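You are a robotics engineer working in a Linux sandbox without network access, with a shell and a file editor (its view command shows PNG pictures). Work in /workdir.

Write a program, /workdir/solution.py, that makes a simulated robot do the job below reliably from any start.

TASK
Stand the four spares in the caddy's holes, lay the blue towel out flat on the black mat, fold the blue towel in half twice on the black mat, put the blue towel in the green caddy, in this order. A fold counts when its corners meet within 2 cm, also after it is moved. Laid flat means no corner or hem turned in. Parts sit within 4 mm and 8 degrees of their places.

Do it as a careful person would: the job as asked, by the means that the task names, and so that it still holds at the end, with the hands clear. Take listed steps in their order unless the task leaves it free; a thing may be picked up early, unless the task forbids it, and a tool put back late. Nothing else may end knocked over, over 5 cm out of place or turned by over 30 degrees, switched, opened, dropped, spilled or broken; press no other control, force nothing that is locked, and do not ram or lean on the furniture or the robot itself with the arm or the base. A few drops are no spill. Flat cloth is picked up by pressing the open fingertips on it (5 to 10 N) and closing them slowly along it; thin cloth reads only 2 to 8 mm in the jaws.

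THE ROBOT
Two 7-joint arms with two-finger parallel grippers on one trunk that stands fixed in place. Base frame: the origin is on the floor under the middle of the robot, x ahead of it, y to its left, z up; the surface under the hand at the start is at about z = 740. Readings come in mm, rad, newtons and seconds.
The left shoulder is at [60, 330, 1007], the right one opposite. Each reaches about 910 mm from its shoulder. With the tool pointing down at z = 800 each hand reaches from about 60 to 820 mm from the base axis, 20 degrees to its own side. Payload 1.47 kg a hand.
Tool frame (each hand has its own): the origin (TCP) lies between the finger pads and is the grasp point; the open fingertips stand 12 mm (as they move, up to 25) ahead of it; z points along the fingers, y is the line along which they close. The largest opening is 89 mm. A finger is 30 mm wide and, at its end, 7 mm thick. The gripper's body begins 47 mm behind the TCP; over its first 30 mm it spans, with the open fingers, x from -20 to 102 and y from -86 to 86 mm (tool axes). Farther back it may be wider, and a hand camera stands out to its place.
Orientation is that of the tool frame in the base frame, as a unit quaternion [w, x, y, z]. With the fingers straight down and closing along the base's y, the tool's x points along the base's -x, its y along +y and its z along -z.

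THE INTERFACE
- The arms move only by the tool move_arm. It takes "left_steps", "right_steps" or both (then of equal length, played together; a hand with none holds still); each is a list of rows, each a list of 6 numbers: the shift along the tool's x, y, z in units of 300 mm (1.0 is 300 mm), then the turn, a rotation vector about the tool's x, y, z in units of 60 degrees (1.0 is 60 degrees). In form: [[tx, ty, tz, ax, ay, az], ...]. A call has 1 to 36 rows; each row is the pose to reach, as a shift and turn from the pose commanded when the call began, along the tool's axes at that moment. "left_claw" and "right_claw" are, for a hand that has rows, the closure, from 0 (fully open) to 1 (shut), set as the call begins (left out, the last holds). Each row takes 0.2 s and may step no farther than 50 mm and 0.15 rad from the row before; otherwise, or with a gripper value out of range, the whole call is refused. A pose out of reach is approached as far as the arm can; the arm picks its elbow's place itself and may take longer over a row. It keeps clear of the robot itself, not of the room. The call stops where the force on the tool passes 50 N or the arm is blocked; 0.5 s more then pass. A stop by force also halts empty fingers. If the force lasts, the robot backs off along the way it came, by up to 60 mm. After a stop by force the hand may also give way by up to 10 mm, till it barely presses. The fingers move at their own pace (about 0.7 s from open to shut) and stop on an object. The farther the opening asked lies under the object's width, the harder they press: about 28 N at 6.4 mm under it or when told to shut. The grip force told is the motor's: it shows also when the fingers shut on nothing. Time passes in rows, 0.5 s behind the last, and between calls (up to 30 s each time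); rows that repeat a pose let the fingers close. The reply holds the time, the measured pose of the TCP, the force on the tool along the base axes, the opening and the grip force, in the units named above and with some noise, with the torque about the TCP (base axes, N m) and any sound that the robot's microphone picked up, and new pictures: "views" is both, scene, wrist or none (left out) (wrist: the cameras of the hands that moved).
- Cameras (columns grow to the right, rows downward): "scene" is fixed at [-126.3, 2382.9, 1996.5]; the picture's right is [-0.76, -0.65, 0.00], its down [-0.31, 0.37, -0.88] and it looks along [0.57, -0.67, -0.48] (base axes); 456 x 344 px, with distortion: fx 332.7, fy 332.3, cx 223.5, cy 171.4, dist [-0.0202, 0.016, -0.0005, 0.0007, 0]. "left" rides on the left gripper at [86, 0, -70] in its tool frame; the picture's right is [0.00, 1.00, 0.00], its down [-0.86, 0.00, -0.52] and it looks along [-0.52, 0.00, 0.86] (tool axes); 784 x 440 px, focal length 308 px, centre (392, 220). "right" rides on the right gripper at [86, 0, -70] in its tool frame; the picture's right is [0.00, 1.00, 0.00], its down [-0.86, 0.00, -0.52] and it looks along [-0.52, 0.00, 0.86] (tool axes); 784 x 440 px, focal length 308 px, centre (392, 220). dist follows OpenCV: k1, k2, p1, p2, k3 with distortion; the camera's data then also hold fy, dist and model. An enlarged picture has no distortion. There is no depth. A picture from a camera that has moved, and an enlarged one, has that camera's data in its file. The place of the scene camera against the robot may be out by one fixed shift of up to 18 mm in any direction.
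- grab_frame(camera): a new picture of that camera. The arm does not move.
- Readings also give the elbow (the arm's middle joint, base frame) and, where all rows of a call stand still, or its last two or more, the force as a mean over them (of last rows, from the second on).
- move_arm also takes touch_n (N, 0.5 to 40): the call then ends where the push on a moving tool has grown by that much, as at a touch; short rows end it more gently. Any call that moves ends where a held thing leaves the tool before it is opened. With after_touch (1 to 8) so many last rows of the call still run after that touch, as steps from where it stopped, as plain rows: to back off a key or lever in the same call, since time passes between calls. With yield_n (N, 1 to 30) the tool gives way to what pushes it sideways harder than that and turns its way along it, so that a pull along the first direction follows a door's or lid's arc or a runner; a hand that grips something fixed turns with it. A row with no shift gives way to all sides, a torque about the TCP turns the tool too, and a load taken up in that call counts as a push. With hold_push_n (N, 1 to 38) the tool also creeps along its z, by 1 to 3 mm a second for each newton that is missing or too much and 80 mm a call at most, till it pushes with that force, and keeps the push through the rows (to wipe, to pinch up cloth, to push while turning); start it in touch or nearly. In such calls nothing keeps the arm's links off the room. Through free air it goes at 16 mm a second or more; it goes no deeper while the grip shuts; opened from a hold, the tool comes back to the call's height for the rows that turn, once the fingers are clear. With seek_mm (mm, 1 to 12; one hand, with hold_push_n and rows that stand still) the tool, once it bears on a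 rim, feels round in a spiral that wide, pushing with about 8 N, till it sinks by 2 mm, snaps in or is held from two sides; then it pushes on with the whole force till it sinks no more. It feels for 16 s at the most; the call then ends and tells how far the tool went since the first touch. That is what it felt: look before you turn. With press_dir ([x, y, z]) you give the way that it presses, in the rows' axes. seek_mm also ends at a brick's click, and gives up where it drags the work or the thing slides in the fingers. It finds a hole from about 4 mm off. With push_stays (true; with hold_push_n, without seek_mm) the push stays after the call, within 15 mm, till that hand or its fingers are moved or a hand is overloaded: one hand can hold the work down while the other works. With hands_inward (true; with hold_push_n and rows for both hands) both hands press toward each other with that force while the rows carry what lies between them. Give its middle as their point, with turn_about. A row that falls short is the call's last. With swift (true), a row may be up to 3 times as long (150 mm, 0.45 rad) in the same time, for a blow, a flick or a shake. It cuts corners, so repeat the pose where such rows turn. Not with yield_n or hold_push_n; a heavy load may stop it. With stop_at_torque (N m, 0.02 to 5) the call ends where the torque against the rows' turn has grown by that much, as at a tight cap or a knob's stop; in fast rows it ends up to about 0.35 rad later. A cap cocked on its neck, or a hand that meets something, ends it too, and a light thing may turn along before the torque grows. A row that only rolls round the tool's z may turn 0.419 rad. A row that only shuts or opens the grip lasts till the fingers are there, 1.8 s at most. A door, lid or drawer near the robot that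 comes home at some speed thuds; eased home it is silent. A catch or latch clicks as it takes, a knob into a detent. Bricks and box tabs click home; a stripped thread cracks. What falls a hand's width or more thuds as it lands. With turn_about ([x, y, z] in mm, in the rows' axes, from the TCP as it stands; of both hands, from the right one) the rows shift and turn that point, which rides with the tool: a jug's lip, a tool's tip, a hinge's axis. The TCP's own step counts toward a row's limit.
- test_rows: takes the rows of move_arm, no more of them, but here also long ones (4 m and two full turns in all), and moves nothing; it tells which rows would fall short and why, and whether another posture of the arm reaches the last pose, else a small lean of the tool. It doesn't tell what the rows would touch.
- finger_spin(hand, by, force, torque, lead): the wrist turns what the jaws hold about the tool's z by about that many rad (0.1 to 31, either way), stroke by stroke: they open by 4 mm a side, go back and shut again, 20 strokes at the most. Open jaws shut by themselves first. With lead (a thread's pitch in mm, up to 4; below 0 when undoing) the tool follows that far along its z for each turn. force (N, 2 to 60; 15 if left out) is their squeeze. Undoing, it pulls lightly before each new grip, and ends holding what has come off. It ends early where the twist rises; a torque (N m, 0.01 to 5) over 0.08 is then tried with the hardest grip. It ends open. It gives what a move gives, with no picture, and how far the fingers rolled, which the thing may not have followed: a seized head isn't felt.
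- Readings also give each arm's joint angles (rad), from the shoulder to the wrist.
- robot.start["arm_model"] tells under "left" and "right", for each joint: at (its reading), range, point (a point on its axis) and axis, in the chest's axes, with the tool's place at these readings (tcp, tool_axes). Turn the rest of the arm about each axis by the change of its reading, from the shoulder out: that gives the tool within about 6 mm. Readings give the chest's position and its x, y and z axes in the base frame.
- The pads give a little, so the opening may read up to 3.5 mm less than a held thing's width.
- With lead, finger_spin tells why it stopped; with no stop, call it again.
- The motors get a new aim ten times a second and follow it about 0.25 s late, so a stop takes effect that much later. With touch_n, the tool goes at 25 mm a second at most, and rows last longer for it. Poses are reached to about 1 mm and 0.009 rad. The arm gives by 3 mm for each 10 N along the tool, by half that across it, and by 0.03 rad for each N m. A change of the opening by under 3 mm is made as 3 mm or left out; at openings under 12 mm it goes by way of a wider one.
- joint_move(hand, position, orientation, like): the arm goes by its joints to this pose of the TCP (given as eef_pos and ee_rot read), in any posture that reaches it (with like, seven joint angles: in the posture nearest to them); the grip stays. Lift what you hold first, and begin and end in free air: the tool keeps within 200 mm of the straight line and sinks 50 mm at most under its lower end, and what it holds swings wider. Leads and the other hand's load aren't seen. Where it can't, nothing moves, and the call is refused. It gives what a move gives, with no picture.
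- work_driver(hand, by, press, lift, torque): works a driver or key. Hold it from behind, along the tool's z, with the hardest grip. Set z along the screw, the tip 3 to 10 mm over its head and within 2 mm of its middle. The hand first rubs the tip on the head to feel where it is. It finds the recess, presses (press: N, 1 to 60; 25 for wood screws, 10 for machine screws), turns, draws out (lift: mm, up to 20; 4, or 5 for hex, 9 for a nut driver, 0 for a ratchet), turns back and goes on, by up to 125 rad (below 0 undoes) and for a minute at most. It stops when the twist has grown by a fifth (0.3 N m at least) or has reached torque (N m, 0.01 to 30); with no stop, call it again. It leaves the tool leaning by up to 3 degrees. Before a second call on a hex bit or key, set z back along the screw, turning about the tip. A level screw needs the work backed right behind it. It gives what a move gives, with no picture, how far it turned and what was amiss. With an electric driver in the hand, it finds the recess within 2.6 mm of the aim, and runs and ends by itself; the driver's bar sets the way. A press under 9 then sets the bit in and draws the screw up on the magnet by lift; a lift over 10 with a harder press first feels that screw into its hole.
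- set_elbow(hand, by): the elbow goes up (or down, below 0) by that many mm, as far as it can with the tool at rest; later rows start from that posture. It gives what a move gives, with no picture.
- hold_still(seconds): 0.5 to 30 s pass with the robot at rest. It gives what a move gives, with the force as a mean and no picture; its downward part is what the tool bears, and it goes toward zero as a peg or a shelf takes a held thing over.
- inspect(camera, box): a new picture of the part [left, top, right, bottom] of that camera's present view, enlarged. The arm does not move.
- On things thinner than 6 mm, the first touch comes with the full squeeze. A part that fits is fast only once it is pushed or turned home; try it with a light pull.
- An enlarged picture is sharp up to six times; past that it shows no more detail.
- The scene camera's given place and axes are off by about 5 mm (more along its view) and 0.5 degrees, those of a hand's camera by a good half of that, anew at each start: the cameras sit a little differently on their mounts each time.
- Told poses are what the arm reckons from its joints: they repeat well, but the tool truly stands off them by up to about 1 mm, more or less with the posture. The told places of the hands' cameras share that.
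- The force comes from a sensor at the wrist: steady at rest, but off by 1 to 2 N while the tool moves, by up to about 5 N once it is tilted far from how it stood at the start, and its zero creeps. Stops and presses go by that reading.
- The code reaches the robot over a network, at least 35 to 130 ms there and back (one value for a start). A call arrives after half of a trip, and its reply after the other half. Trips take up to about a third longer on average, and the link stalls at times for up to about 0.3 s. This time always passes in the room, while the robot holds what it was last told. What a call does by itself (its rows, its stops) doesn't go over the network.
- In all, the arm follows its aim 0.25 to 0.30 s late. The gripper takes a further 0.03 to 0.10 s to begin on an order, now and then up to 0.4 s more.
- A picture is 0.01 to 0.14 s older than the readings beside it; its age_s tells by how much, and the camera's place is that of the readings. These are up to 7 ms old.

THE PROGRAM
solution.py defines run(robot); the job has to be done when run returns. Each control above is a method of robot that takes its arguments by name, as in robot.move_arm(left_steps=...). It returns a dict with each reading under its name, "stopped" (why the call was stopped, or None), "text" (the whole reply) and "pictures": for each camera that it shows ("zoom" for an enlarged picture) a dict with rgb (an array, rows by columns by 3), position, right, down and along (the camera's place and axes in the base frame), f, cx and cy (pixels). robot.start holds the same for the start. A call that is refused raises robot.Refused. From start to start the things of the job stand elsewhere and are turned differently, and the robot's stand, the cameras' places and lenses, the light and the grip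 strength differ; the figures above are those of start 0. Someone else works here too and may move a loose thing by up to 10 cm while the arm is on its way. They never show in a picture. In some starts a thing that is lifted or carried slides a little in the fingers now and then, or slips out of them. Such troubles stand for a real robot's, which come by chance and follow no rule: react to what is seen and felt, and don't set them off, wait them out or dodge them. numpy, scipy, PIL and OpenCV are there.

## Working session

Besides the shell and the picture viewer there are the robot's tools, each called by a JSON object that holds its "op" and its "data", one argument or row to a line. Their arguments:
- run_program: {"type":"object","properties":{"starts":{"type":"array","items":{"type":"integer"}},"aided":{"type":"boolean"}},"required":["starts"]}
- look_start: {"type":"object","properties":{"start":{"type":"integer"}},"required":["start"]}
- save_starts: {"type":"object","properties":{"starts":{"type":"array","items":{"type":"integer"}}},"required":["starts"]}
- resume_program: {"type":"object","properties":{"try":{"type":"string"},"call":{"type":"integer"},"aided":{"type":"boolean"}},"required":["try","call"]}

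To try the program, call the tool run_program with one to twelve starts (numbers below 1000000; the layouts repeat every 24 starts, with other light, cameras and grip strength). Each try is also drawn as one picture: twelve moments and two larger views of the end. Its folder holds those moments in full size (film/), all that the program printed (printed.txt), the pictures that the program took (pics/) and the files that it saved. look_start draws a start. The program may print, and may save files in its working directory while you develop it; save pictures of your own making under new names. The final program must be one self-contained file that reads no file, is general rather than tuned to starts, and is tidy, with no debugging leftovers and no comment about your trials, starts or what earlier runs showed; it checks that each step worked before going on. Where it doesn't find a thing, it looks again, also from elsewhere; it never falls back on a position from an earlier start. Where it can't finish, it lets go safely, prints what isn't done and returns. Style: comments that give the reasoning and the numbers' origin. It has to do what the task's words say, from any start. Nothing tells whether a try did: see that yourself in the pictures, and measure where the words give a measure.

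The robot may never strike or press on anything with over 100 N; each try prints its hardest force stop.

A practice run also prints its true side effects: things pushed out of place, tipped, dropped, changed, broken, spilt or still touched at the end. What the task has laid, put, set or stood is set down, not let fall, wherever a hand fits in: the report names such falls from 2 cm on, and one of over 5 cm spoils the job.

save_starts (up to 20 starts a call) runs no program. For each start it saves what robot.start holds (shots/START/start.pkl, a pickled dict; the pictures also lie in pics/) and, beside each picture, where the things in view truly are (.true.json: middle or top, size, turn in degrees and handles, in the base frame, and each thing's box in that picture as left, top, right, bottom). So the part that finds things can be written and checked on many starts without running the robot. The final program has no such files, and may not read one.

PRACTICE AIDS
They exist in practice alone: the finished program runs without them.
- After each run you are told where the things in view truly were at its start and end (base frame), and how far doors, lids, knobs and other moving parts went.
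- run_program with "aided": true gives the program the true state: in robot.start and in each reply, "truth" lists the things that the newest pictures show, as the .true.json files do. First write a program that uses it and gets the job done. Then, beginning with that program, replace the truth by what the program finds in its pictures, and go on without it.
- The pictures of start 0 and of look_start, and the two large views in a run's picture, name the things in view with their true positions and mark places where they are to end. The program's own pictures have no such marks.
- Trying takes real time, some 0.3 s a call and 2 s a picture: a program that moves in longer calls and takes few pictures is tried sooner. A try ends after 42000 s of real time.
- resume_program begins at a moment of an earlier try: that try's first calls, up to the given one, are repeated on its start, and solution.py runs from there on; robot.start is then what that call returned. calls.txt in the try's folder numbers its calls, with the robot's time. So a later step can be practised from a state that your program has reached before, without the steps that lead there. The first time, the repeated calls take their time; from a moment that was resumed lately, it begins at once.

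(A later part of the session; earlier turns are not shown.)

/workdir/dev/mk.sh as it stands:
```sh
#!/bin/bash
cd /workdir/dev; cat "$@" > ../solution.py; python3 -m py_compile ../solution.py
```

View /tmp/a.png

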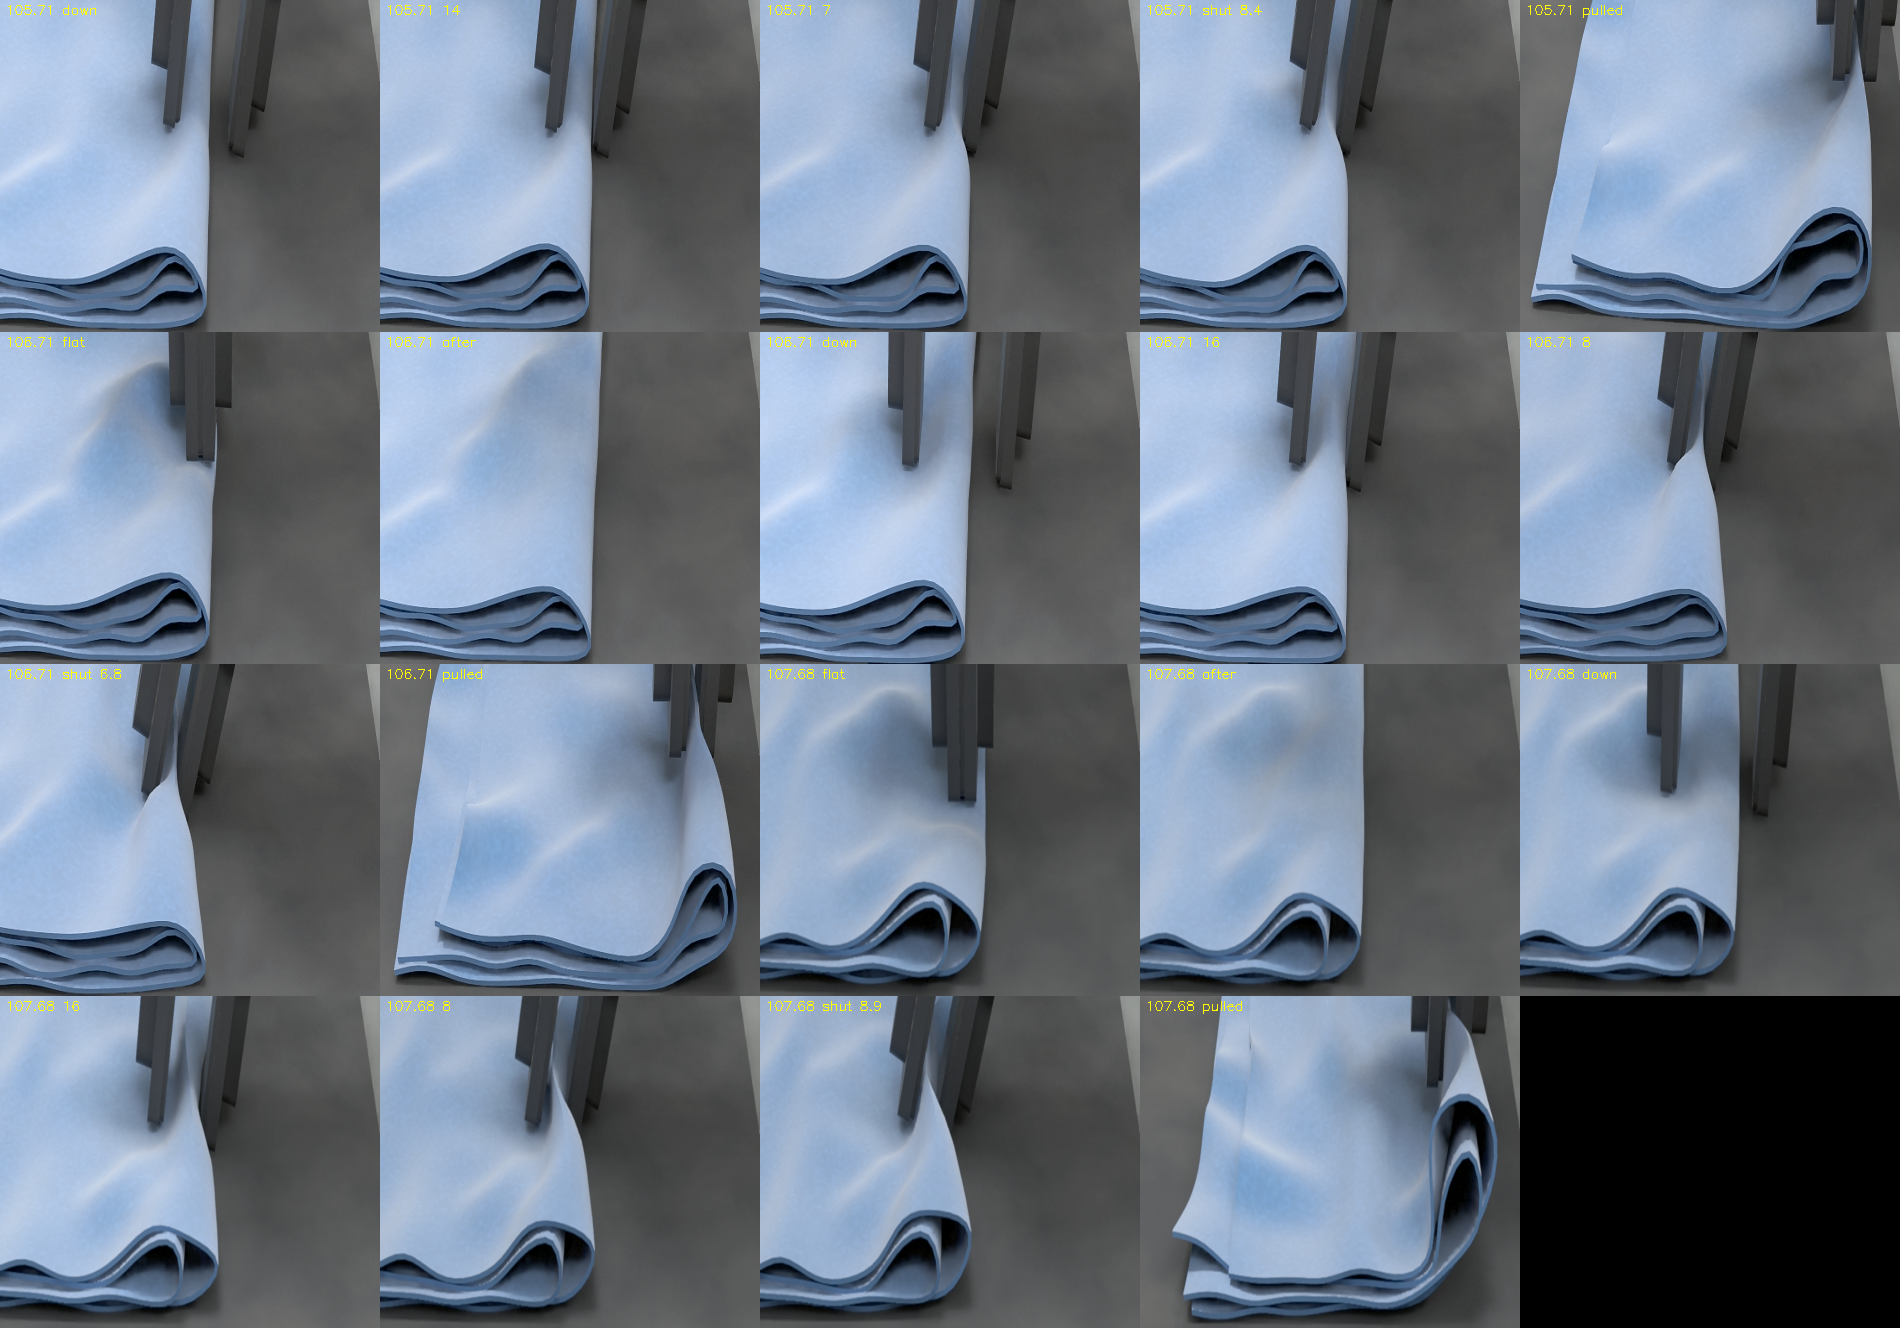

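```bash
cd /workdir/src && wc -l *.py && cat mk.sh res.sh v.sh && cat a_base.py
```

```text
    36 _entry.py
    35 _v.py
   453 a_base.py
   204 b_find.py
   367 c_spares.py
   190 d_1see.py
   253 d_2handle.py
   191 d_3spread.py
   353 d_4fold.py
   105 dbg.py
     0 none.py
    35 x4.py
    30 x5.py
    33 x6.py
  2285 total
#!/bin/bash
# usage: mk.sh entry.py  (dev build)
cd /workdir/src; cat a_base.py b_find.py c_spares.py $(ls d_*.py 2>/dev/null) dbg.py $1 > ../solution.py; python3 -m py_compile ../solution.py; python3 -m pyflakes ../solution.py 2>/dev/null
#!/bin/bash
# res.sh entry.py RUN:CALL ... : dev build for resuming (carries the calibrations over)
cd /workdir/src; python3 - "$@" <<'P'
import sys,re
S={}
for a in sys.argv[2:]:
    r,c=a.split(':')[:2]
    setup=eval(re.search(r'SETUP (.*)',open(f'../runs/{r}/notes.txt').read()).group(1))
    t=[l.split() for l in open(f'../runs/{r}/calls.txt')]; t=[float(l[1]) for l in t if l and l[0]==c][0]
    S[t]=(a,setup)
open('_entry.py','w').write('SETUPS = %r\n'%S+open(sys.argv[1]).read())
P
./mk.sh _entry.py
#!/bin/bash
# v.sh entry.py 'python settings'
cd /workdir/src; (cat $1; echo; echo "$2") > _v.py; ./res.sh _v.py 100_start71:258 100_start68:359 100_start67:358 100_start64:402 100_start69:502
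"""Stand four spares in a caddy, then spread a towel, fold it twice and lay it in the caddy.

Lengths are in mm and angles in degrees, in the base frame. All places come from the hand cameras;
the scene camera is too far off to be of use. Only the things' sizes and colours are given here.
"""
from collections import Counter, namedtuple
from itertools import combinations

import cv2
import numpy as np
from scipy.ndimage import gaussian_filter1d, map_coordinates, maximum_filter1d
from scipy.optimize import least_squares
from scipy.signal import find_peaks
from scipy.spatial.transform import Rotation

UP = np.array([0., 0., 1.])
HANDS = ('left', 'right')
OTHER = {'left': 'right', 'right': 'left'}
SIDE = {'left': 1, 'right': -1}
SHOULDER = {hand: np.array([60., 330. * SIDE[hand]]) for hand in HANDS}
WIDE = 88.8                              # the full opening, as it reads
CAMERA = np.array([86., 0., -70.])       # a hand camera in its tool's frame
FINGERTIP = (((15, 47.5, 10.1), (15, 50.5, 10.1)),      # an open finger's outline, in the tool's frame:
             ((15, 52.4, 8), (15, 52.4, -3)),           # its front edge, its back, the end of its pad
             ((-8, 45.4, 11.5), (10, 45.4, 11.5)))
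LOOK_DOWN = 31                           # with this lean of the tool its camera looks straight down
ELBOW_LIMIT = -378                       # the wall is at y = -545, and the elbow's housing is bulky

TABLE = 740.
MAT = TABLE + 3
CADDY_FLOOR, BLOCK_TOP, CADDY_RIM = MAT + 1, MAT + 29, MAT + 31

# Hue from, hue to, least saturation, after white balance. Glare pales the pot's lid and the
# carton's top, so their limits are low; wood (0.5) differs from the phial (0.75) in saturation.
COLOURS = {'blue': (195, 235, 0.22), 'towel': (195, 235, 0.3), 'green': (100, 165, 0.25), 'yellow': (41, 66, 0.42),
           'orange': (12, 37, 0.66), 'wood': (20, 42, 0.36)}


class Setback(Exception):
    """A step has not worked out."""


# ---------------------------------------------------------------------------------- geometry

def unit(vector):
    return np.asarray(vector, float) / np.linalg.norm(vector)


def distance(a, b):
    return float(np.linalg.norm(np.subtract(a, b)))


def wrap(angle, period=360):
    """The equal angle nearest to zero."""
    return (angle + period / 2) % period - period / 2


def toward(heading):
    """The level unit vector with this heading."""
    return np.array([np.cos(np.radians(heading)), np.sin(np.radians(heading)), 0.])


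def heading_of(vector):
    return float(np.degrees(np.arctan2(vector[1], vector[0])))


def angle_from(first, second):
    """The turn about the vertical from one vector to another; also for rows of vectors."""
    return np.degrees(np.arctan2(np.cross(first, second)[..., 2], (first * second).sum(-1)))


def at_height(point, z):
    return np.array([point[0], point[1], z], float)


def turn(axis, angle):
    return Rotation.from_rotvec(np.radians(angle) * np.asarray(axis, float)).as_matrix()


def turn_between(first, second):
    """The rotation vector (rad) from one orientation to another, in the first one's axes."""
    return Rotation.from_matrix(first.T @ second).as_rotvec()


def tool(heading=0., lean=0., roll=0.):
    """The orientation with the fingers leaning from straight down toward the heading.

    At roll 0 the camera is on the upper, far side and the jaws close across the heading.
    """
    return turn(UP, heading) @ turn([0, -1, 0], lean) @ np.diag([1., -1., -1.]) @ turn(UP, roll)


def bearing(hand, point):
    """The heading from a hand's shoulder to a point. Leaning this way is easiest on the wrist."""
    return heading_of(np.asarray(point[:2]) - SHOULDER[hand])


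def outstretched(hand, point, lean, roll=0.):
    return np.array(point, float), tool(bearing(hand, point), lean, roll)


def raised(pose, by):
    return pose[0] + by * UP, pose[1]


def looking(eye, axes=tool(0, LOOK_DOWN)):
    """The tool's pose that puts its camera at the eye."""
    return np.asarray(eye, float) - axes @ CAMERA, axes


def finger_length(opening):
    """How far the fingertips stand ahead of the TCP: 12 mm when open, 24 when shut.

    The fingers swing on links of 55 mm whose pivots lie 8.9 mm off the middle.
    """
    return np.sqrt(55 ** 2 - (opening / 2 - 8.9) ** 2) - 30.04


def meeting_point(lines):
    """The point nearest to all (origin, direction) lines, and its greatest distance from them."""
    across = [np.eye(3) - np.outer(way, way) for _, way in lines]
    point = np.linalg.solve(sum(across), sum(a @ origin for a, (origin, _) in zip(across, lines)))
    return point, max(np.linalg.norm(np.cross(point - origin, way)) for origin, way in lines)


def circle(radius, count=32, phase=0.):
    angles = np.radians(phase + np.arange(count) * 360 / count)
    return radius * np.c_[np.cos(angles), np.sin(angles)]


# ---------------------------------------------------------------------------------- pictures

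def sample(image, pixels):
    """Interpolated values of a one-channel image; a pixel's middle lies at +0.5."""
    return map_coordinates(image, [pixels[..., 1] - .5, pixels[..., 0] - .5], order=1, mode='nearest')


def patches(mask, least=1):
    """The outer contours of a mask's patches, largest first, in pixel coordinates."""
    contours = cv2.findContours(mask.astype(np.uint8), cv2.RETR_EXTERNAL, cv2.CHAIN_APPROX_NONE)[0]
    contours = sorted(contours, key=cv2.contourArea, reverse=True)
    return [c[:, 0] + .5 for c in contours if cv2.contourArea(c) >= least]


def opened(mask, size=3):
    return cv2.morphologyEx(mask.astype(np.uint8), cv2.MORPH_OPEN, np.ones((size, size)))


def area_of(polygon):
    return cv2.contourArea(np.float32(polygon[:, :2]))


class Box(namedtuple('Box', 'centre heading length width')):
    """A level rectangle; its length lies along the heading."""

    @classmethod
    def around(cls, points, near=0.):
        """The smallest one that holds the points, with the heading nearest to `near`."""
        centre, sides, angle = cv2.minAreaRect(np.float32(np.asarray(points)[:, :2]))
        heading = near + wrap(angle - near, 90)
        if round((heading - angle) / 90) % 2:
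            sides = sides[::-1]
        return cls(at_height(centre, MAT), heading, *sides)

    def point(self, ahead=0., left=0., z=MAT):
        return at_height(self.centre + ahead * toward(self.heading) + left * toward(self.heading + 90), z)

    def local(self, points):
        """Ahead and to the left of the middle."""
        return (np.asarray(points)[..., :2] - self.centre[:2]) @ turn(UP, self.heading)[:2, :2]

    def holds(self, points, margin=0.):
        return (np.abs(self.local(points)) <= np.array([self.length, self.width]) / 2 + margin).all(-1)


def around(point, size):
    return Box(at_height(point, MAT), 0., size, size)


class View:
    """A hand camera's picture, corrected for the camera's seat and its colour cast."""

    def __init__(self, picture, shift=np.zeros(3), gains=1.):
        self.axes = np.array([picture[key] for key in ('right', 'down', 'along')], float).T
        self.eye = np.array(picture['position'], float) + self.axes @ shift
        self.focal = picture['f']
        self.middle = np.array([picture['cx'], picture['cy']], float)
        self.rgb = np.float32(picture['rgb'] * gains)
        smooth = cv2.GaussianBlur(self.rgb, (0, 0), 0.7)
        self.grey = smooth.mean(2)
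        self.hue, self.saturation, self.value = cv2.split(cv2.cvtColor(smooth, cv2.COLOR_RGB2HSV))

    def blank(self, points):
        """Takes the colour out of the convex thing with these corners."""
        cv2.fillConvexPoly(self.saturation, cv2.convexHull(np.int32(self.pixels(points))), 0)

    def pixels(self, points):
        local = (np.asarray(points, float) - self.eye) @ self.axes
        return self.middle + self.focal * local[..., :2] / np.maximum(local[..., 2:], 1)

    def rays(self, pixels):
        flat = (np.asarray(pixels, float) - self.middle) / self.focal
        rays = np.concatenate([flat, np.ones_like(flat[..., :1])], -1) @ self.axes.T
        return rays / np.linalg.norm(rays, axis=-1, keepdims=True)

    def on_level(self, pixels, z):
        rays = self.rays(pixels)
        return self.eye + rays * (z - self.eye[2]) / np.minimum(rays[..., 2:], -0.01)

    def mask(self, colour):
        first, last, least = COLOURS[colour]
        return (self.hue > first) & (self.hue < last) & (self.saturation > least) & (self.value > 25)

    def inside(self, pixels, margin=2):
        return ((pixels > margin) & (pixels < np.array(self.grey.shape[::-1]) - margin)).all(-1)


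# ---------------------------------------------------------------------------------- the robot

class Arm:
    """One arm's kinematics, to foresee where its elbow will go."""

    def __init__(self, model, chest):
        self.zero = np.array(model['at'])
        self.limits = np.array(model['range']).T
        self.pivots = np.array(model['point']) + chest
        self.hinges = np.array([unit(axis) for axis in model['axis']])
        self.tcp = np.array(model['tcp']) + chest
        self.tool_axes = Rotation.from_matrix(np.array(model['tool_axes']).T).as_matrix()

    def forward(self, joints):
        """The tool's pose, and each joint's pivot and axis."""
        turns = Rotation.from_rotvec(self.hinges * (joints - self.zero)[:, None]).as_matrix()
        axes, shift, pivots, hinges = np.eye(3), np.zeros(3), [], []
        for pivot, hinge, joint in zip(self.pivots, self.hinges, turns):
            pivots.append(axes @ pivot + shift)
            hinges.append(axes @ hinge)
            axes, shift = axes @ joint, shift + axes @ (pivot - joint @ pivot)
        return axes @ self.tcp + shift, axes @ self.tool_axes, np.array(pivots), np.array(hinges)

    def reach(self, joints, pose, elbow_y=None, locked=()):
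        """The joints that give the pose with the least change, as rows do, and the elbow's y.

        With elbow_y the one joint to spare is used to bring the elbow there.
        """
        for _ in range(40):
            point, axes, pivots, hinges = self.forward(joints)
            error = np.r_[pose[0] - point, 200 * axes @ turn_between(axes, pose[1])]    # 200 mm a radian
            slopes = np.vstack([np.cross(hinges, point - pivots).T, 200 * hinges.T])
            slopes[:, list(locked)] = 0
            if elbow_y is not None:
                error = np.r_[error, 0.2 * (elbow_y - pivots[3, 1])]
                slopes = np.vstack([slopes, 0.2 * np.cross(hinges, pivots[3] - pivots)[:, 1] * (np.arange(7) < 3)])
            if np.linalg.norm(error) < 0.3:
                break
            change = slopes.T @ np.linalg.solve(slopes @ slopes.T + 100 * np.eye(len(error)), error)
            joints = np.clip(joints + change * 0.3 / max(np.abs(change).max(), 0.3), *self.limits)
        return joints, pivots[3, 1]

    def neutral(self, pose):
        """The joints that give the pose with the elbow on top and the forearm least twisted."""
        joints = np.array([0., 0., 0., 2., 0., 0.5, 0.])
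        for locked in ((2, 4), (2,)):
            joints = self.reach(joints, pose, locked=locked)[0]
        return joints

    def middle_line(self, pose):
        """Points along the arm from the elbow to the fingers."""
        pivots = self.forward(self.neutral(pose))[2]
        return np.linspace(pivots[[3, 4, 6]], [*pivots[[4, 6]], pose[0]], 8).reshape(-1, 3)

    def outmost_elbow(self, joints, path):
        outmost = np.inf
        for pose in path:
            joints, elbow_y = self.reach(joints, pose)
            outmost = min(outmost, elbow_y)
        return outmost


class Rig:
    """The robot, moved by poses in the base frame."""

    def __init__(self, robot):
        self.robot = robot
        self.reply = robot.start
        dbg_start(robot)  #DBG
        self.arms = {hand: Arm(robot.start['arm_model'][hand], np.array(robot.start['chest position'])) for hand in HANDS}
        self.shift = {hand: np.zeros(3) for hand in HANDS}
        self.gains = {hand: np.ones(3) for hand in HANDS}
        self.stopped = None

    def position(self, hand):
        return np.array(self.reply[hand + '_eef_pos'], float)

    def axes(self, hand):
        w, x, y, z = self.reply[hand + '_ee_rot']
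        return Rotation.from_quat([x, y, z, w]).as_matrix()

    def pose(self, hand):
        return self.position(hand), self.axes(hand)

    def joints(self, hand):
        return np.array(self.reply[hand + '_joint angles'])

    def reaches(self, hand, pose):
        """Whether the arm gets there with its elbow still bent and its wrist short of the stop at 3.05 rad."""
        arm = self.arms[hand]
        joints = arm.neutral(pose)
        return distance(arm.forward(joints)[0], pose[0]) < 2 and joints[3] > 0.7 and abs(joints[6]) < 2.75

    def room_between(self, poses):
        """The least distance between the arms' middle lines with the hands in these poses."""
        left, right = (self.arms[hand].middle_line(poses[hand]) for hand in HANDS)
        return np.linalg.norm(left[:, None] - right, axis=2).min()

    def opening(self, hand):
        return self.reply[hand + '_opening']

    def call(self, control, **arguments):
        try:
            self.reply = getattr(self.robot, control)(**arguments)
        except self.robot.Refused as refusal:
            raise Setback(f'{control} was refused: {refusal}')
        self.stopped = self.reply['stopped']
        dbg_call(self, control)  #DBG

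    def view(self, hand, box=None):
        """A camera's picture, or the part of it in a box, enlarged."""
        reply = self.robot.inspect(camera=hand, box=box) if box else self.robot.grab_frame(camera=hand)
        dbg_truth(reply, 1)  #DBG
        view = View(reply['pictures']['zoom' if box else hand], self.shift[hand], self.gains[hand])
        opening = self.opening(hand)
        for side in (1, -1):                          # the pads take on the colour of what is near them
            pad = [(x, side * (opening / 2 + y), z) for x in (-16, 16) for y in (-0.5, 8) for z in (-30, finger_length(opening))]
            view.blank(self.position(hand) + pad @ self.axes(hand).T)
        return view

    def play(self, paths, jaws=None, **options):
        """Plays one pose a row, 36 rows a call, until a call is stopped."""
        for first in range(0, len(next(iter(paths.values()))), 36):
            arguments = dict(options)
            for hand, path in paths.items():
                origin, axes = self.pose(hand)
                arguments[hand + '_steps'] = [
                    np.r_[axes.T @ (point - origin) / 300, np.degrees(turn_between(axes, goal)) / 60].tolist()
                    for point, goal in path[first:first + 36]]
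                opening = jaws.get(hand) if isinstance(jaws, dict) else jaws
                if opening is not None:
                    arguments[hand + '_claw'] = float(np.clip(1 - opening / WIDE, 0, 1))
            self.call('move_arm', **arguments)
            if self.stopped:
                break

    def move(self, routes, jaws=None, step=35., rest=0, **options):
        """Moves hands through (point, axes) poses together, `step` mm a row; None keeps a value.

        Without a touch guard or a push, a stop or a pose that is not reached is a setback.
        """
        routes = {hand: route if isinstance(route, list) else [route] for hand, route in routes.items()}
        paths = {hand: [self.pose(hand)] for hand in routes}
        for leg in range(max(map(len, routes.values()))):
            legs = {}
            for hand, route in routes.items():
                origin, axes = paths[hand][-1]
                point, goal = route[min(leg, len(route) - 1)]
                legs[hand] = (origin, axes, np.zeros(3) if point is None else point - origin,
                              np.zeros(3) if goal is None else turn_between(axes, goal))
            rows = int(max(max(np.linalg.norm(shift) / step, np.linalg.norm(spin) / 0.13)
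                           for _, _, shift, spin in legs.values())) + 1
            for hand, (origin, axes, shift, spin) in legs.items():
                paths[hand] += [(origin + shift * part, axes @ Rotation.from_rotvec(spin * part).as_matrix())
                                for part in np.arange(1, rows + 1) / rows]
        if 'right' in paths:
            self.keep_elbow_in(paths['right'])
        self.play({hand: path[1:] + path[-1:] * rest for hand, path in paths.items()}, jaws, **options)
        if not options:
            if self.stopped:
                raise Setback(f'a move was stopped ({self.stopped})')
            for hand, path in paths.items():
                if distance(self.position(hand), path[-1][0]) > 25:
                    note('SHORT', hand, self.position(hand), self.joints(hand).round(2).tolist(), why(self))  #DBG
                    raise Setback(f'the {hand} hand did not reach {path[-1][0].round()}')

    def keep_elbow_in(self, path):
        """Swings the right elbow inward first if the path would take it to the wall."""
        arm, joints = self.arms['right'], self.joints('right')
        pose = arm.forward(joints)[:2]
        now = self.reply['right_elbow'][1]
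        if arm.outmost_elbow(joints, path) > min(ELBOW_LIMIT, now - 3):
            return
        postures = [joints]
        for inward in range(30, 211, 30):       # in small steps, as the tool strays between postures
            postures.append(arm.reach(postures[-1], pose, now + inward)[0])
            if arm.outmost_elbow(postures[-1], path) > ELBOW_LIMIT + 15:
                note('swing', inward, now, self.position('right'), path[-1][0])  #DBG
                for posture in postures[1:]:
                    self.posture('right', path[0], posture)
                return
        raise Setback('the right elbow would meet the wall')

    def grip(self, hands, opening, **options):
        """Opens or shuts the jaws in place; such a row lasts till the fingers are there."""
        hands = [hands] if isinstance(hands, str) else hands
        self.play({hand: [self.pose(hand)] for hand in hands}, opening, **options)

    def rise(self, hands, by, jaws=None):
        hands = [hands] if isinstance(hands, str) else hands
        self.move({hand: (self.position(hand) + by * UP, None) for hand in hands}, jaws)

    def posture(self, hand, pose, like=None):
        """Goes to a pose by the joints.

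        Rows let the elbow drift, and may turn the forearm over where the wrist gets straight.
        Not for poses with the wrist bent up: to those joint_move swings the elbow far out.
        """
        like = self.arms[hand].neutral(pose) if like is None else like
        x, y, z, w = Rotation.from_matrix(pose[1]).as_quat().tolist()
        try:
            self.call('joint_move', hand=hand, position=pose[0].tolist(), orientation=[w, x, y, z], like=like.tolist())
        except Setback:
            note('REFUSED', hand, pose[0], like)  #DBG
            if distance(pose[0], self.position(hand)) < 3:
                raise
            self.move({hand: pose})
        if np.abs(like - self.joints(hand)).max() > 0.12: note('POSTURE', hand, pose[0], like.round(2).tolist(), self.joints(hand).round(2).tolist(), self.reply[hand + '_elbow'])  #DBG
        if self.stopped:
            raise Setback(f'the {hand} arm was stopped ({self.stopped})')

    def calibrate(self, hand, views):
        """Finds how a camera sits from where it sees the tips of the open fingers.

        The fingers are dark and ride with the camera, so they stay dark in the brightest of
        several pictures. What is left, a turn of about 0.3 degrees, is 0.5 mm at working range.
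        """
        image = np.log(np.max([view.grey for view in views], 0) + 20)
        lean = np.radians(LOOK_DOWN)
        to_camera = np.array([[0, 1, 0], [-np.cos(lean), 0, -np.sin(lean)], [-np.sin(lean), 0, np.cos(lean)]])
        shifts = np.stack(np.meshgrid(*[np.arange(-32, 32, 0.5)] * 2), -1).reshape(-1, 1, 2)
        lines = []
        for side in (1, -1):
            score = 0
            for ends in FINGERTIP:
                local = (np.linspace(*ends, 8) * [1, side, 1] - CAMERA) @ to_camera.T
                pixels = views[0].middle + views[0].focal * local[:, :2] / local[:, 2:]
                outward = side * unit(pixels[-1] - pixels[0])[::-1] * [1.5, -1.5]
                score = score + (sample(image, pixels + shifts + outward)
                                 - sample(image, pixels + shifts - outward)).mean(1).clip(0) ** 0.5
            tip = to_camera @ (np.mean(FINGERTIP[0], 0) * [1, side, 1] - CAMERA)
            seen = tip[:2] / tip[2] + shifts[score.argmax(), 0] / views[0].focal
            lines.append((tip, unit([*seen, 1])))
        shift, miss = meeting_point(lines)
        if miss < 1.5 and np.abs(shift).max() < 14:
            self.shift[hand] = shift
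```

```bash
cd /workdir/src && cat d_4fold.py
```

```text
# ---------------------------------------------------------------------------------- folding

# The second fold needs a grip on both layers, and a pinch takes only the upper one. So the first
# fold is laid with its near side just over the table's edge, where it can be taken by its faces.
OVERHANG = 27
# No fold lands to better than 10 mm or so. The upper half is laid short, so that the corners of
# both halves show, and is then slid into place.
SHORT = 36
CURL = 10                                # a corner this much higher than it should lie is ironed
LIMITS = (99,)


def look_closely(rig, point, layers):
    """The shape of the folded towel on the mat."""
    stand_by(rig, 'left')
    for offset in ELSEWHERE / 2:
        rig.posture('right', looking(at_height(point, MAT + 300) - [40, 0, 0] + offset))
        rig.grip('right', WIDE)
        shape = find_towel(rig.view('right'), around(point, 420), MAT + 2.5 * layers)
        if shape is not None:
            keep(shape.view, 'close'); towel(); note('box', Box.around(shape.outline)); gaps('fold%d' % (layers // 2))  #DBG
            return shape
    raise Setback('the towel is not to be seen')


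def close_ups(rig, frame):
    """Two enlarged pictures of the frame's corner, slanting in from outside so that the layers' edges show."""
    views = []
    for beyond, row in ((85, 260), (24, 166)):        # from 170 mm up that is 27 and 8 degrees aslant
        pose = looking(frame.point(z=MAT + 170) + beyond * toward(frame.heading + 45), tool(frame.heading + 45, 20))
        if not views:
            rig.posture('right', raised(pose, 10))
        rig.move({'right': pose}, WIDE, rest=2)
        views.append(rig.view('right', [232, row, 552, row + 180]))
        keep(views[-1], DBG.get('stage', '') + ' %d' % beyond); DBG['log'][-1][4]['frame'] = tuple(frame)  #DBG
    return views


def open_corner(box, layers):
    """The frame on the corner where the towel's own corners lie: ahead and to the left."""
    return Box(box.point(box.length / 2, box.width / 2, MAT + 2 * layers), box.heading, 0, 0)


def find_tips(rig, frame):
    top, others = locate_tips(close_ups(rig, frame), frame)
    state('tips %s %s' % (DBG.get('stage'), np.round([top] + others, 1).tolist()))  #DBG
    return top, others


def find_hems(rig, bench, half):
    """The y of the upper hem and of the towel's outline, where they go over the table's edge."""
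    frame = open_corner(half, 2)
    frame = frame._replace(centre=frame.point(bench.edge + 35 - frame.centre[0], 0, CLOTH))
    rays = np.array([[frame.point(ahead, left, CLOTH) for left in np.arange(-65, 20, 0.5)] for ahead in np.arange(-32, 10, 0.7)])
    hems = np.mean([trace_layers(view, rays) for view in close_ups(rig, frame)], 0)[:, :20, 1].mean(1)
    state('hems %s' % hems.round(1).tolist())  #DBG
    return hems


def fold_once(rig, bench, shape):
    """Pinches up the towel's short middle line, so that its halves hang side by side, and lays them down."""
    corners = sorted((corner.point for corner in shape.corners), key=lambda point: point[0])
    near, far = (np.mean(pair, 0) + [0, SHORT / 2, 0] for pair in (corners[:2], corners[2:]))
    way = unit(far - near)
    # One hand works behind the other; with these leans the arms' middles stay 150 mm apart.
    # A leaning finger touches with its near edge, so the two spots are not equally far in.
    leans = {'right': 15, 'left': 28}
    spots = {'right': far - 25 * way, 'left': near + 8 * way + [0, 3, 0]}
    pinch(rig, {hand: (spots[hand], tool(heading_of(way), leans[hand])) for hand in leans})
    xs = {hand: bench.edge - OVERHANG + 0.98 * (rig.position(hand) + [25, 0, 0] - near) @ way for hand in HANDS}
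    hems = bench.mat.centre[1] + LENGTH / 4

    def routes(*stages):
        return {hand: [(np.array([xs[hand], hems - right, MAT + height]), turn([1, 0, 0], tilt) @ tool(0, leans[hand]))
                       for right, height, tilt in stages] for hand in HANDS}

    rig.move(routes((hems - near[1], 110, 0), (-20, 208, 0), (-78, 232, 0)), rest=4)
    # The hems touch the mat at a height of 190 mm. The hands keep moving on from before that,
    # so that both hems trail and neither is rolled under.
    rig.move(routes((-68, 211, 0), (-5, 168, 0)), step=10)
    towel('trailing')  #DBG
    rig.move(routes((85, 90, 8), (LENGTH / 2, 38, 15)), step=20)
    check_cloth(rig, HANDS)
    release(rig, HANDS)
    return Box.around(look_closely(rig, np.array([bench.edge + 100, hems - LENGTH / 4]), 2).outline)


def slide_corner(rig, frame, tip, goal):
    """Slides the top layer's corner to the goal, unless it is within 5 mm; returns whether it did."""
    shift = at_height(goal - tip, 0)
    if np.linalg.norm(shift) < 5:
        return False
    slide(rig, frame._replace(centre=tip).point(-22, -16), shift + 2 * unit(shift))      # it springs back by 2 mm
    return True


def match_hems(rig, bench, half):
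    """Slides the upper half on to the lower; returns their far corner, and the y of their hems at the table's edge."""
    DBG['stage'] = 'far'  #DBG
    frame = open_corner(half, 2)
    for again in (True, False):
        top, others = find_tips(rig, frame)
        if not others:
            raise Setback('the corner of the lower half does not show')
        bottom = max(others, key=lambda tip: tip @ toward(frame.heading + 65))
        curled = [tip for tip in (bottom, top) if again and tip[2] > CLOTH + CURL]
        if not curled:
            break
        for tip in curled:
            iron(rig, tip, frame.heading + 45)
    # Cloth can only be pulled: so toward the robot at its near end, and away from it at its far end.
    back = min(bottom[0] - top[0], 0) - 3
    for _ in range(3):
        DBG['stage'] = 'near'  #DBG
        upper, outline = find_hems(rig, bench, half)
        DBG['stage'] = 'far'  #DBG
        if outline - upper < 7 and not back:
            return (top + bottom) / 2, (upper + outline) / 2
        slide(rig, np.array([bench.edge + 45, upper - 16, 0]), np.array([back, outline - upper - 1, 0]))
        back = 0
        for again in (True, True, False):
            top = find_tips(rig, frame)[0]
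            if not (again and slide_corner(rig, frame, top, bottom)):
                break
    raise Setback('the halves would not match')


def square_up(rig, pile, hidden=None):
    """Irons the top corner and slides it over the others; returns the greatest distance between corners that show.

    `hidden` is where the lowest corner is known to be, in case it is covered.
    """
    frame, irons = open_corner(pile, 4), 1
    for again in (True, True, True, False):
        top, others = find_tips(rig, frame)
        # What shows of the others is their outermost corner, so the top one stays a little inside that.
        goals = sorted((tip - 3 * toward(frame.heading + 45) for tip in others), key=lambda tip: tip @ toward(frame.heading + 45))[-1:]
        goal = np.mean(goals + [hidden] * (hidden is not None) or [top], 0)
        if again and irons and top[2] > CLOTH + 3 + CURL:
            irons -= 1
            iron(rig, top, frame.heading + 45)
        elif not (again and slide_corner(rig, frame, top, goal)):
            break
    gap = max(distance(*pair) for pair in combinations([top, *others, at_height(goal, CLOTH)], 2))
    gaps('%s(%d)' % (DBG.get('stage'), gap))  #DBG
    return gap


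def by_faces(hand, tip, pitch, opening=0.):
    """The pose with the lower fingertip at `tip`, the fingers pointing ahead and `pitch` below level.

    The cameras are outward. The wrist gets straight at a pitch of 57 degrees; with cos 57 = 0.55 of
    the arm's bearing as its slant, the hand is then in the arm's plane and the forearm need not turn over.
    """
    slant = 0.55 * bearing(hand, (540, tip[1]))
    axes = turn([0, 1, 0], pitch) @ turn(UP, slant) @ tool(0, 90, -90 * SIDE[hand])
    return np.array(tip, float) - axes @ [0, -SIDE[hand] * opening / 2, finger_length(opening)], axes


def bending_up(hand, y):
    """Two poses between which the wrist goes from bent down to bent up within the arm's plane."""
    return [outstretched(hand, (x, y, MAT + height), lean, -90 * SIDE[hand]) for x, height, lean in ((500, 230, 15), (460, 130, 55))]


LEVEL = 29                               # any nearer to level, the forearm meets the trunk


def take_near_side(rig, edge, ys):
    """Scoops up the side that droops over the table's edge at {hand: y} and grips it."""
    def routes(hands, *stages):
        return {hand: [by_faces(hand, (edge - back, ys[hand], TABLE + 2 + up), LEVEL, opening) for back, up, opening in stages]
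                for hand in hands}

    for hand in ('right', 'left'):
        rig.posture(hand, bending_up(hand, ys[hand])[0])
    rig.move({hand: bending_up(hand, ys[hand]) + route for hand, route in routes(HANDS, (50, 40, 75)).items()}, 75)
    hands = HANDS
    for gap in (8, 11, 5):
        rig.move(routes(hands, (50, -42, 75)), 75)
        # Drawing back as it rises, a finger straightens the cloth rather than rucking it.
        rig.move(routes(hands, (gap, -42, 75), (gap, -28, 75), (gap + 7, 0, 75)), step=5, touch_n=4)
        note('scooped', gap, rig.stopped)  #DBG
        if not rig.stopped:
            for opening in (50, 25, 0):
                rig.move(routes(hands, (gap + 7, 0, opening)), opening, rest=2)
            note('held', [rig.opening(hand) for hand in HANDS], why(rig), rig.reply['right_elbow']); towel()  #DBG
            hands = [hand for hand in hands if not EMPTY < rig.opening(hand) < 6]     # a crumpled corner reads 10 mm
            if not hands:
                return
            rig.move(routes(hands, (gap + 7, 0, 25)), 25, rest=2)
        rig.move(routes(hands, (55, -10, 25)), step=15)
    raise Setback('the side at the edge could not be gripped')


# The way of the fingertips in the second fold: the part of the way across, the height and the hands'
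# pitch. The arc is flattened to 90 mm from 107, to leave the other half in peace.
TURN_OVER = ((0.04, 22, 35), (0.17, 53, 45), (0.34, 77, 58), (0.52, 86, 70), (0.7, 78, 80), (0.88, 52, 88), (1, 16, 94))


def fold_again(rig, bench, half, corner, hem):
    """Turns the near half over on to the far half by its two corners."""
    inside = {'left': 14, 'right': LENGTH / 2 - 18}
    starts = {hand: np.array([bench.edge - 12, hem - inside[hand], TABLE + 2]) for hand in HANDS}
    flap = bench.edge + WIDTH - corner[0]
    ends = {hand: Box(corner, half.heading, 0, 0).point(-4 - flap, -inside[hand], TABLE + 2) for hand in HANDS}
    note('ends', ends, starts, half)  #DBG
    try:
        take_near_side(rig, bench.edge, {hand: starts[hand][1] for hand in HANDS})
        rig.move({hand: [by_faces(hand, starts[hand] + part * (ends[hand] - starts[hand]) + up * UP, pitch)
                         for part, up, pitch in TURN_OVER] for hand in HANDS}, step=15, rest=1)
        towel('landed')  #DBG
        check_cloth(rig, HANDS)
    except Setback:
        rig.grip(HANDS, 14)
        rig.move({hand: [(rig.position(hand) - 25 * rig.axes(hand)[:, 2], None), *bending_up(hand, starts[hand][1])[::-1]]
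                  for hand in HANDS})
        rig.grip(HANDS, WIDE)
        raise
    # Going on ahead, the near fingers stroke the hems down.
    rig.grip(HANDS, 20)
    rig.move({hand: [by_faces(hand, ends[hand] + [ahead, 0, up], pitch) for ahead, up, pitch in ((25, 22, 85), (25, 100, 70))]
              for hand in HANDS}, step=15)
    return Box.around(look_closely(rig, half.point(WIDTH / 4), 4).outline)


def compartment_of(caddy):
    """The caddy's floor, from its near wall to its block."""
    return Box(caddy.box.point(-27), caddy.box.heading, caddy.box.length - 64, caddy.box.width - 8)


def carry(rig, pile, floor):
    """Takes the folded towel by its closed side and lays it in the caddy, the open side first."""
    # A deep bite arches the layers up instead, and that draws the top one back.
    for bite in (20, 25, 31):
        shape = look_closely(rig, pile.centre, 4)
        pile = Box.around(shape.outline)
        side = pile.point(-pile.length / 2)
        scrape(rig, side - shape.depth(side) * toward(pile.heading), toward(pile.heading), bite)
        state('scraped %d %.1f' % (bite, rig.opening('right')))  #DBG
        if rig.opening('right') > 2.6:
            break
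        release(rig, ['right'])
    else:
        raise Setback('the folded towel could not be gripped')

    def route(*stages):
        return {'right': [raised(touching(floor.point(ahead, left), tool(floor.heading) @ turn([-1, 0, 0], tilt), 0), height)
                          for ahead, left, height, tilt in stages]}

    # Hanging free, the layers would spread. So the open side trails all the way: round a bend on the mat,
    # in which the corners are on the outside, and then over the caddy's rim.
    pivot = at_height(rig.position('right'), MAT + finger_length(0) + 20) + 45 * toward(pile.heading - 90)
    rig.move({'right': [(pivot + 45 * toward(pile.heading + 90 + angle), tool(pile.heading - 90 + angle))
                        for angle in range(0, 91, 15)]}, step=12)
    state('turned')  #DBG
    rim = floor.width / 2
    rig.move(route((-15, rim + 85, 21, 0), (-10, rim + 50, 43, 0), (-5, rim - 15, 43, 0)), step=10)
    state('on rim')  #DBG
    # At the end the hand tilts, to keep its body off the wall behind the caddy.
    rig.move(route((0, rim - 50, 29, 5), (5, 40 - rim, 10, 12)), step=10)
    state('laid')  #DBG
    check_cloth(rig, ['right'])
    release(rig, ['right'], 26)


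def look_into(rig, floor):
    """The towel's shape in the caddy, or None."""
    rig.posture('right', looking(floor.point(-40, 0, MAT + 300)))
    rig.grip('right', WIDE)
    shape = find_towel(rig.view('right'), floor._replace(width=floor.width + 60), CADDY_FLOOR + 10)
    if shape: keep(shape.view, 'in'); towel(); note('box', Box.around(shape.outline, 90)); gaps('in')  #DBG
    return shape


def fetch_back(rig, floor):
    """Takes the towel out of the caddy again, if it is there; returns where it was let go."""
    shape = look_into(rig, floor)
    if shape is None:
        return None
    spots = [floor.point(ahead, left) for ahead in range(-60, 41, 10) for left in range(-30, 31, 10)]
    pinch(rig, {'right': (max(spots, key=shape.depth), tool(floor.heading + 90))})
    rig.move({'right': (at_height(rig.position('right'), MAT + 360), None)})
    return lay_in_row(rig, 'right')


def stow(rig, pile, floor):
    """Lays the folded towel in the caddy; returns the rectangle round it."""
    carry(rig, pile, floor)
    shape = look_into(rig, floor)
    if shape is None or not floor.holds(shape.outline, 2).all():
        raise Setback('the towel is not wholly in the caddy')
    return Box.around(shape.outline, floor.heading + 90)


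def check_gap(gap, limit):
    if gap > limit:
        raise Setback(f'the corners lie {gap:.0f} mm apart')


def do_towel(rig, bench, done):
    """Spreads, folds and stows the towel; whatever goes wrong after the spreading, it starts afresh."""
    held, floor = None, None
    for limit in LIMITS:
        done[1:] = []
        try:
            held, floor = floor and fetch_back(rig, floor) or held, None
        except Setback as setback:
            recover(rig, bench, setback)
            continue
        shape = spread(rig, bench, held)
        done.append(STEPS[1])
        DBG.pop('order', 0); state('flat')  #DBG
        try:
            half = fold_once(rig, bench, shape)
            corner, hem = match_hems(rig, bench, half)
            half = Box.around(look_closely(rig, half.centre, 2).outline)
            pile = fold_again(rig, bench, half, corner, hem)
            DBG['stage'] = 'pile'  #DBG
            check_gap(square_up(rig, pile, corner - [4, 0, 0]), limit)
            done.append(STEPS[2])
            floor = compartment_of(search(rig, find_caddy, 'the caddy'))
            note('floor', floor)  #DBG
            DBG['stage'] = 'caddy'  #DBG
            check_gap(square_up(rig, stow(rig, pile, floor)), limit)
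            look_into(rig, floor)  #DBG
            done.append(STEPS[3])
            return
        except Setback as setback:
            held = recover(rig, bench, setback) or [bench.mat.point(bench.mat.length / 2)]
    raise Setback('the towel would not stay folded')


# ---------------------------------------------------------------------------------- the job

STEPS = ('standing the spares in the caddy', 'laying the towel flat', 'folding the towel twice',
         'putting the towel in the caddy')


def run(robot):
    rig, done = Rig(robot), []
    try:
        bench = set_up(rig)
        missing = stand_spares(rig, bench.mat)
        if missing:                                   # the towel would be spread over them
            raise Setback(f'the {" and the ".join(missing)} could not be seated')
        done.append(STEPS[0])
        do_towel(rig, bench, done)
        print('The job is done.')
    except Setback as setback:                        # each step has already freed the hands
        print(f'Giving up: {setback}. Not done: {", ".join(STEPS[len(done):])}.')
    finally: say(DBG.get('areas'), DBG.get('gaps')); dbg_end()  #DBG
```

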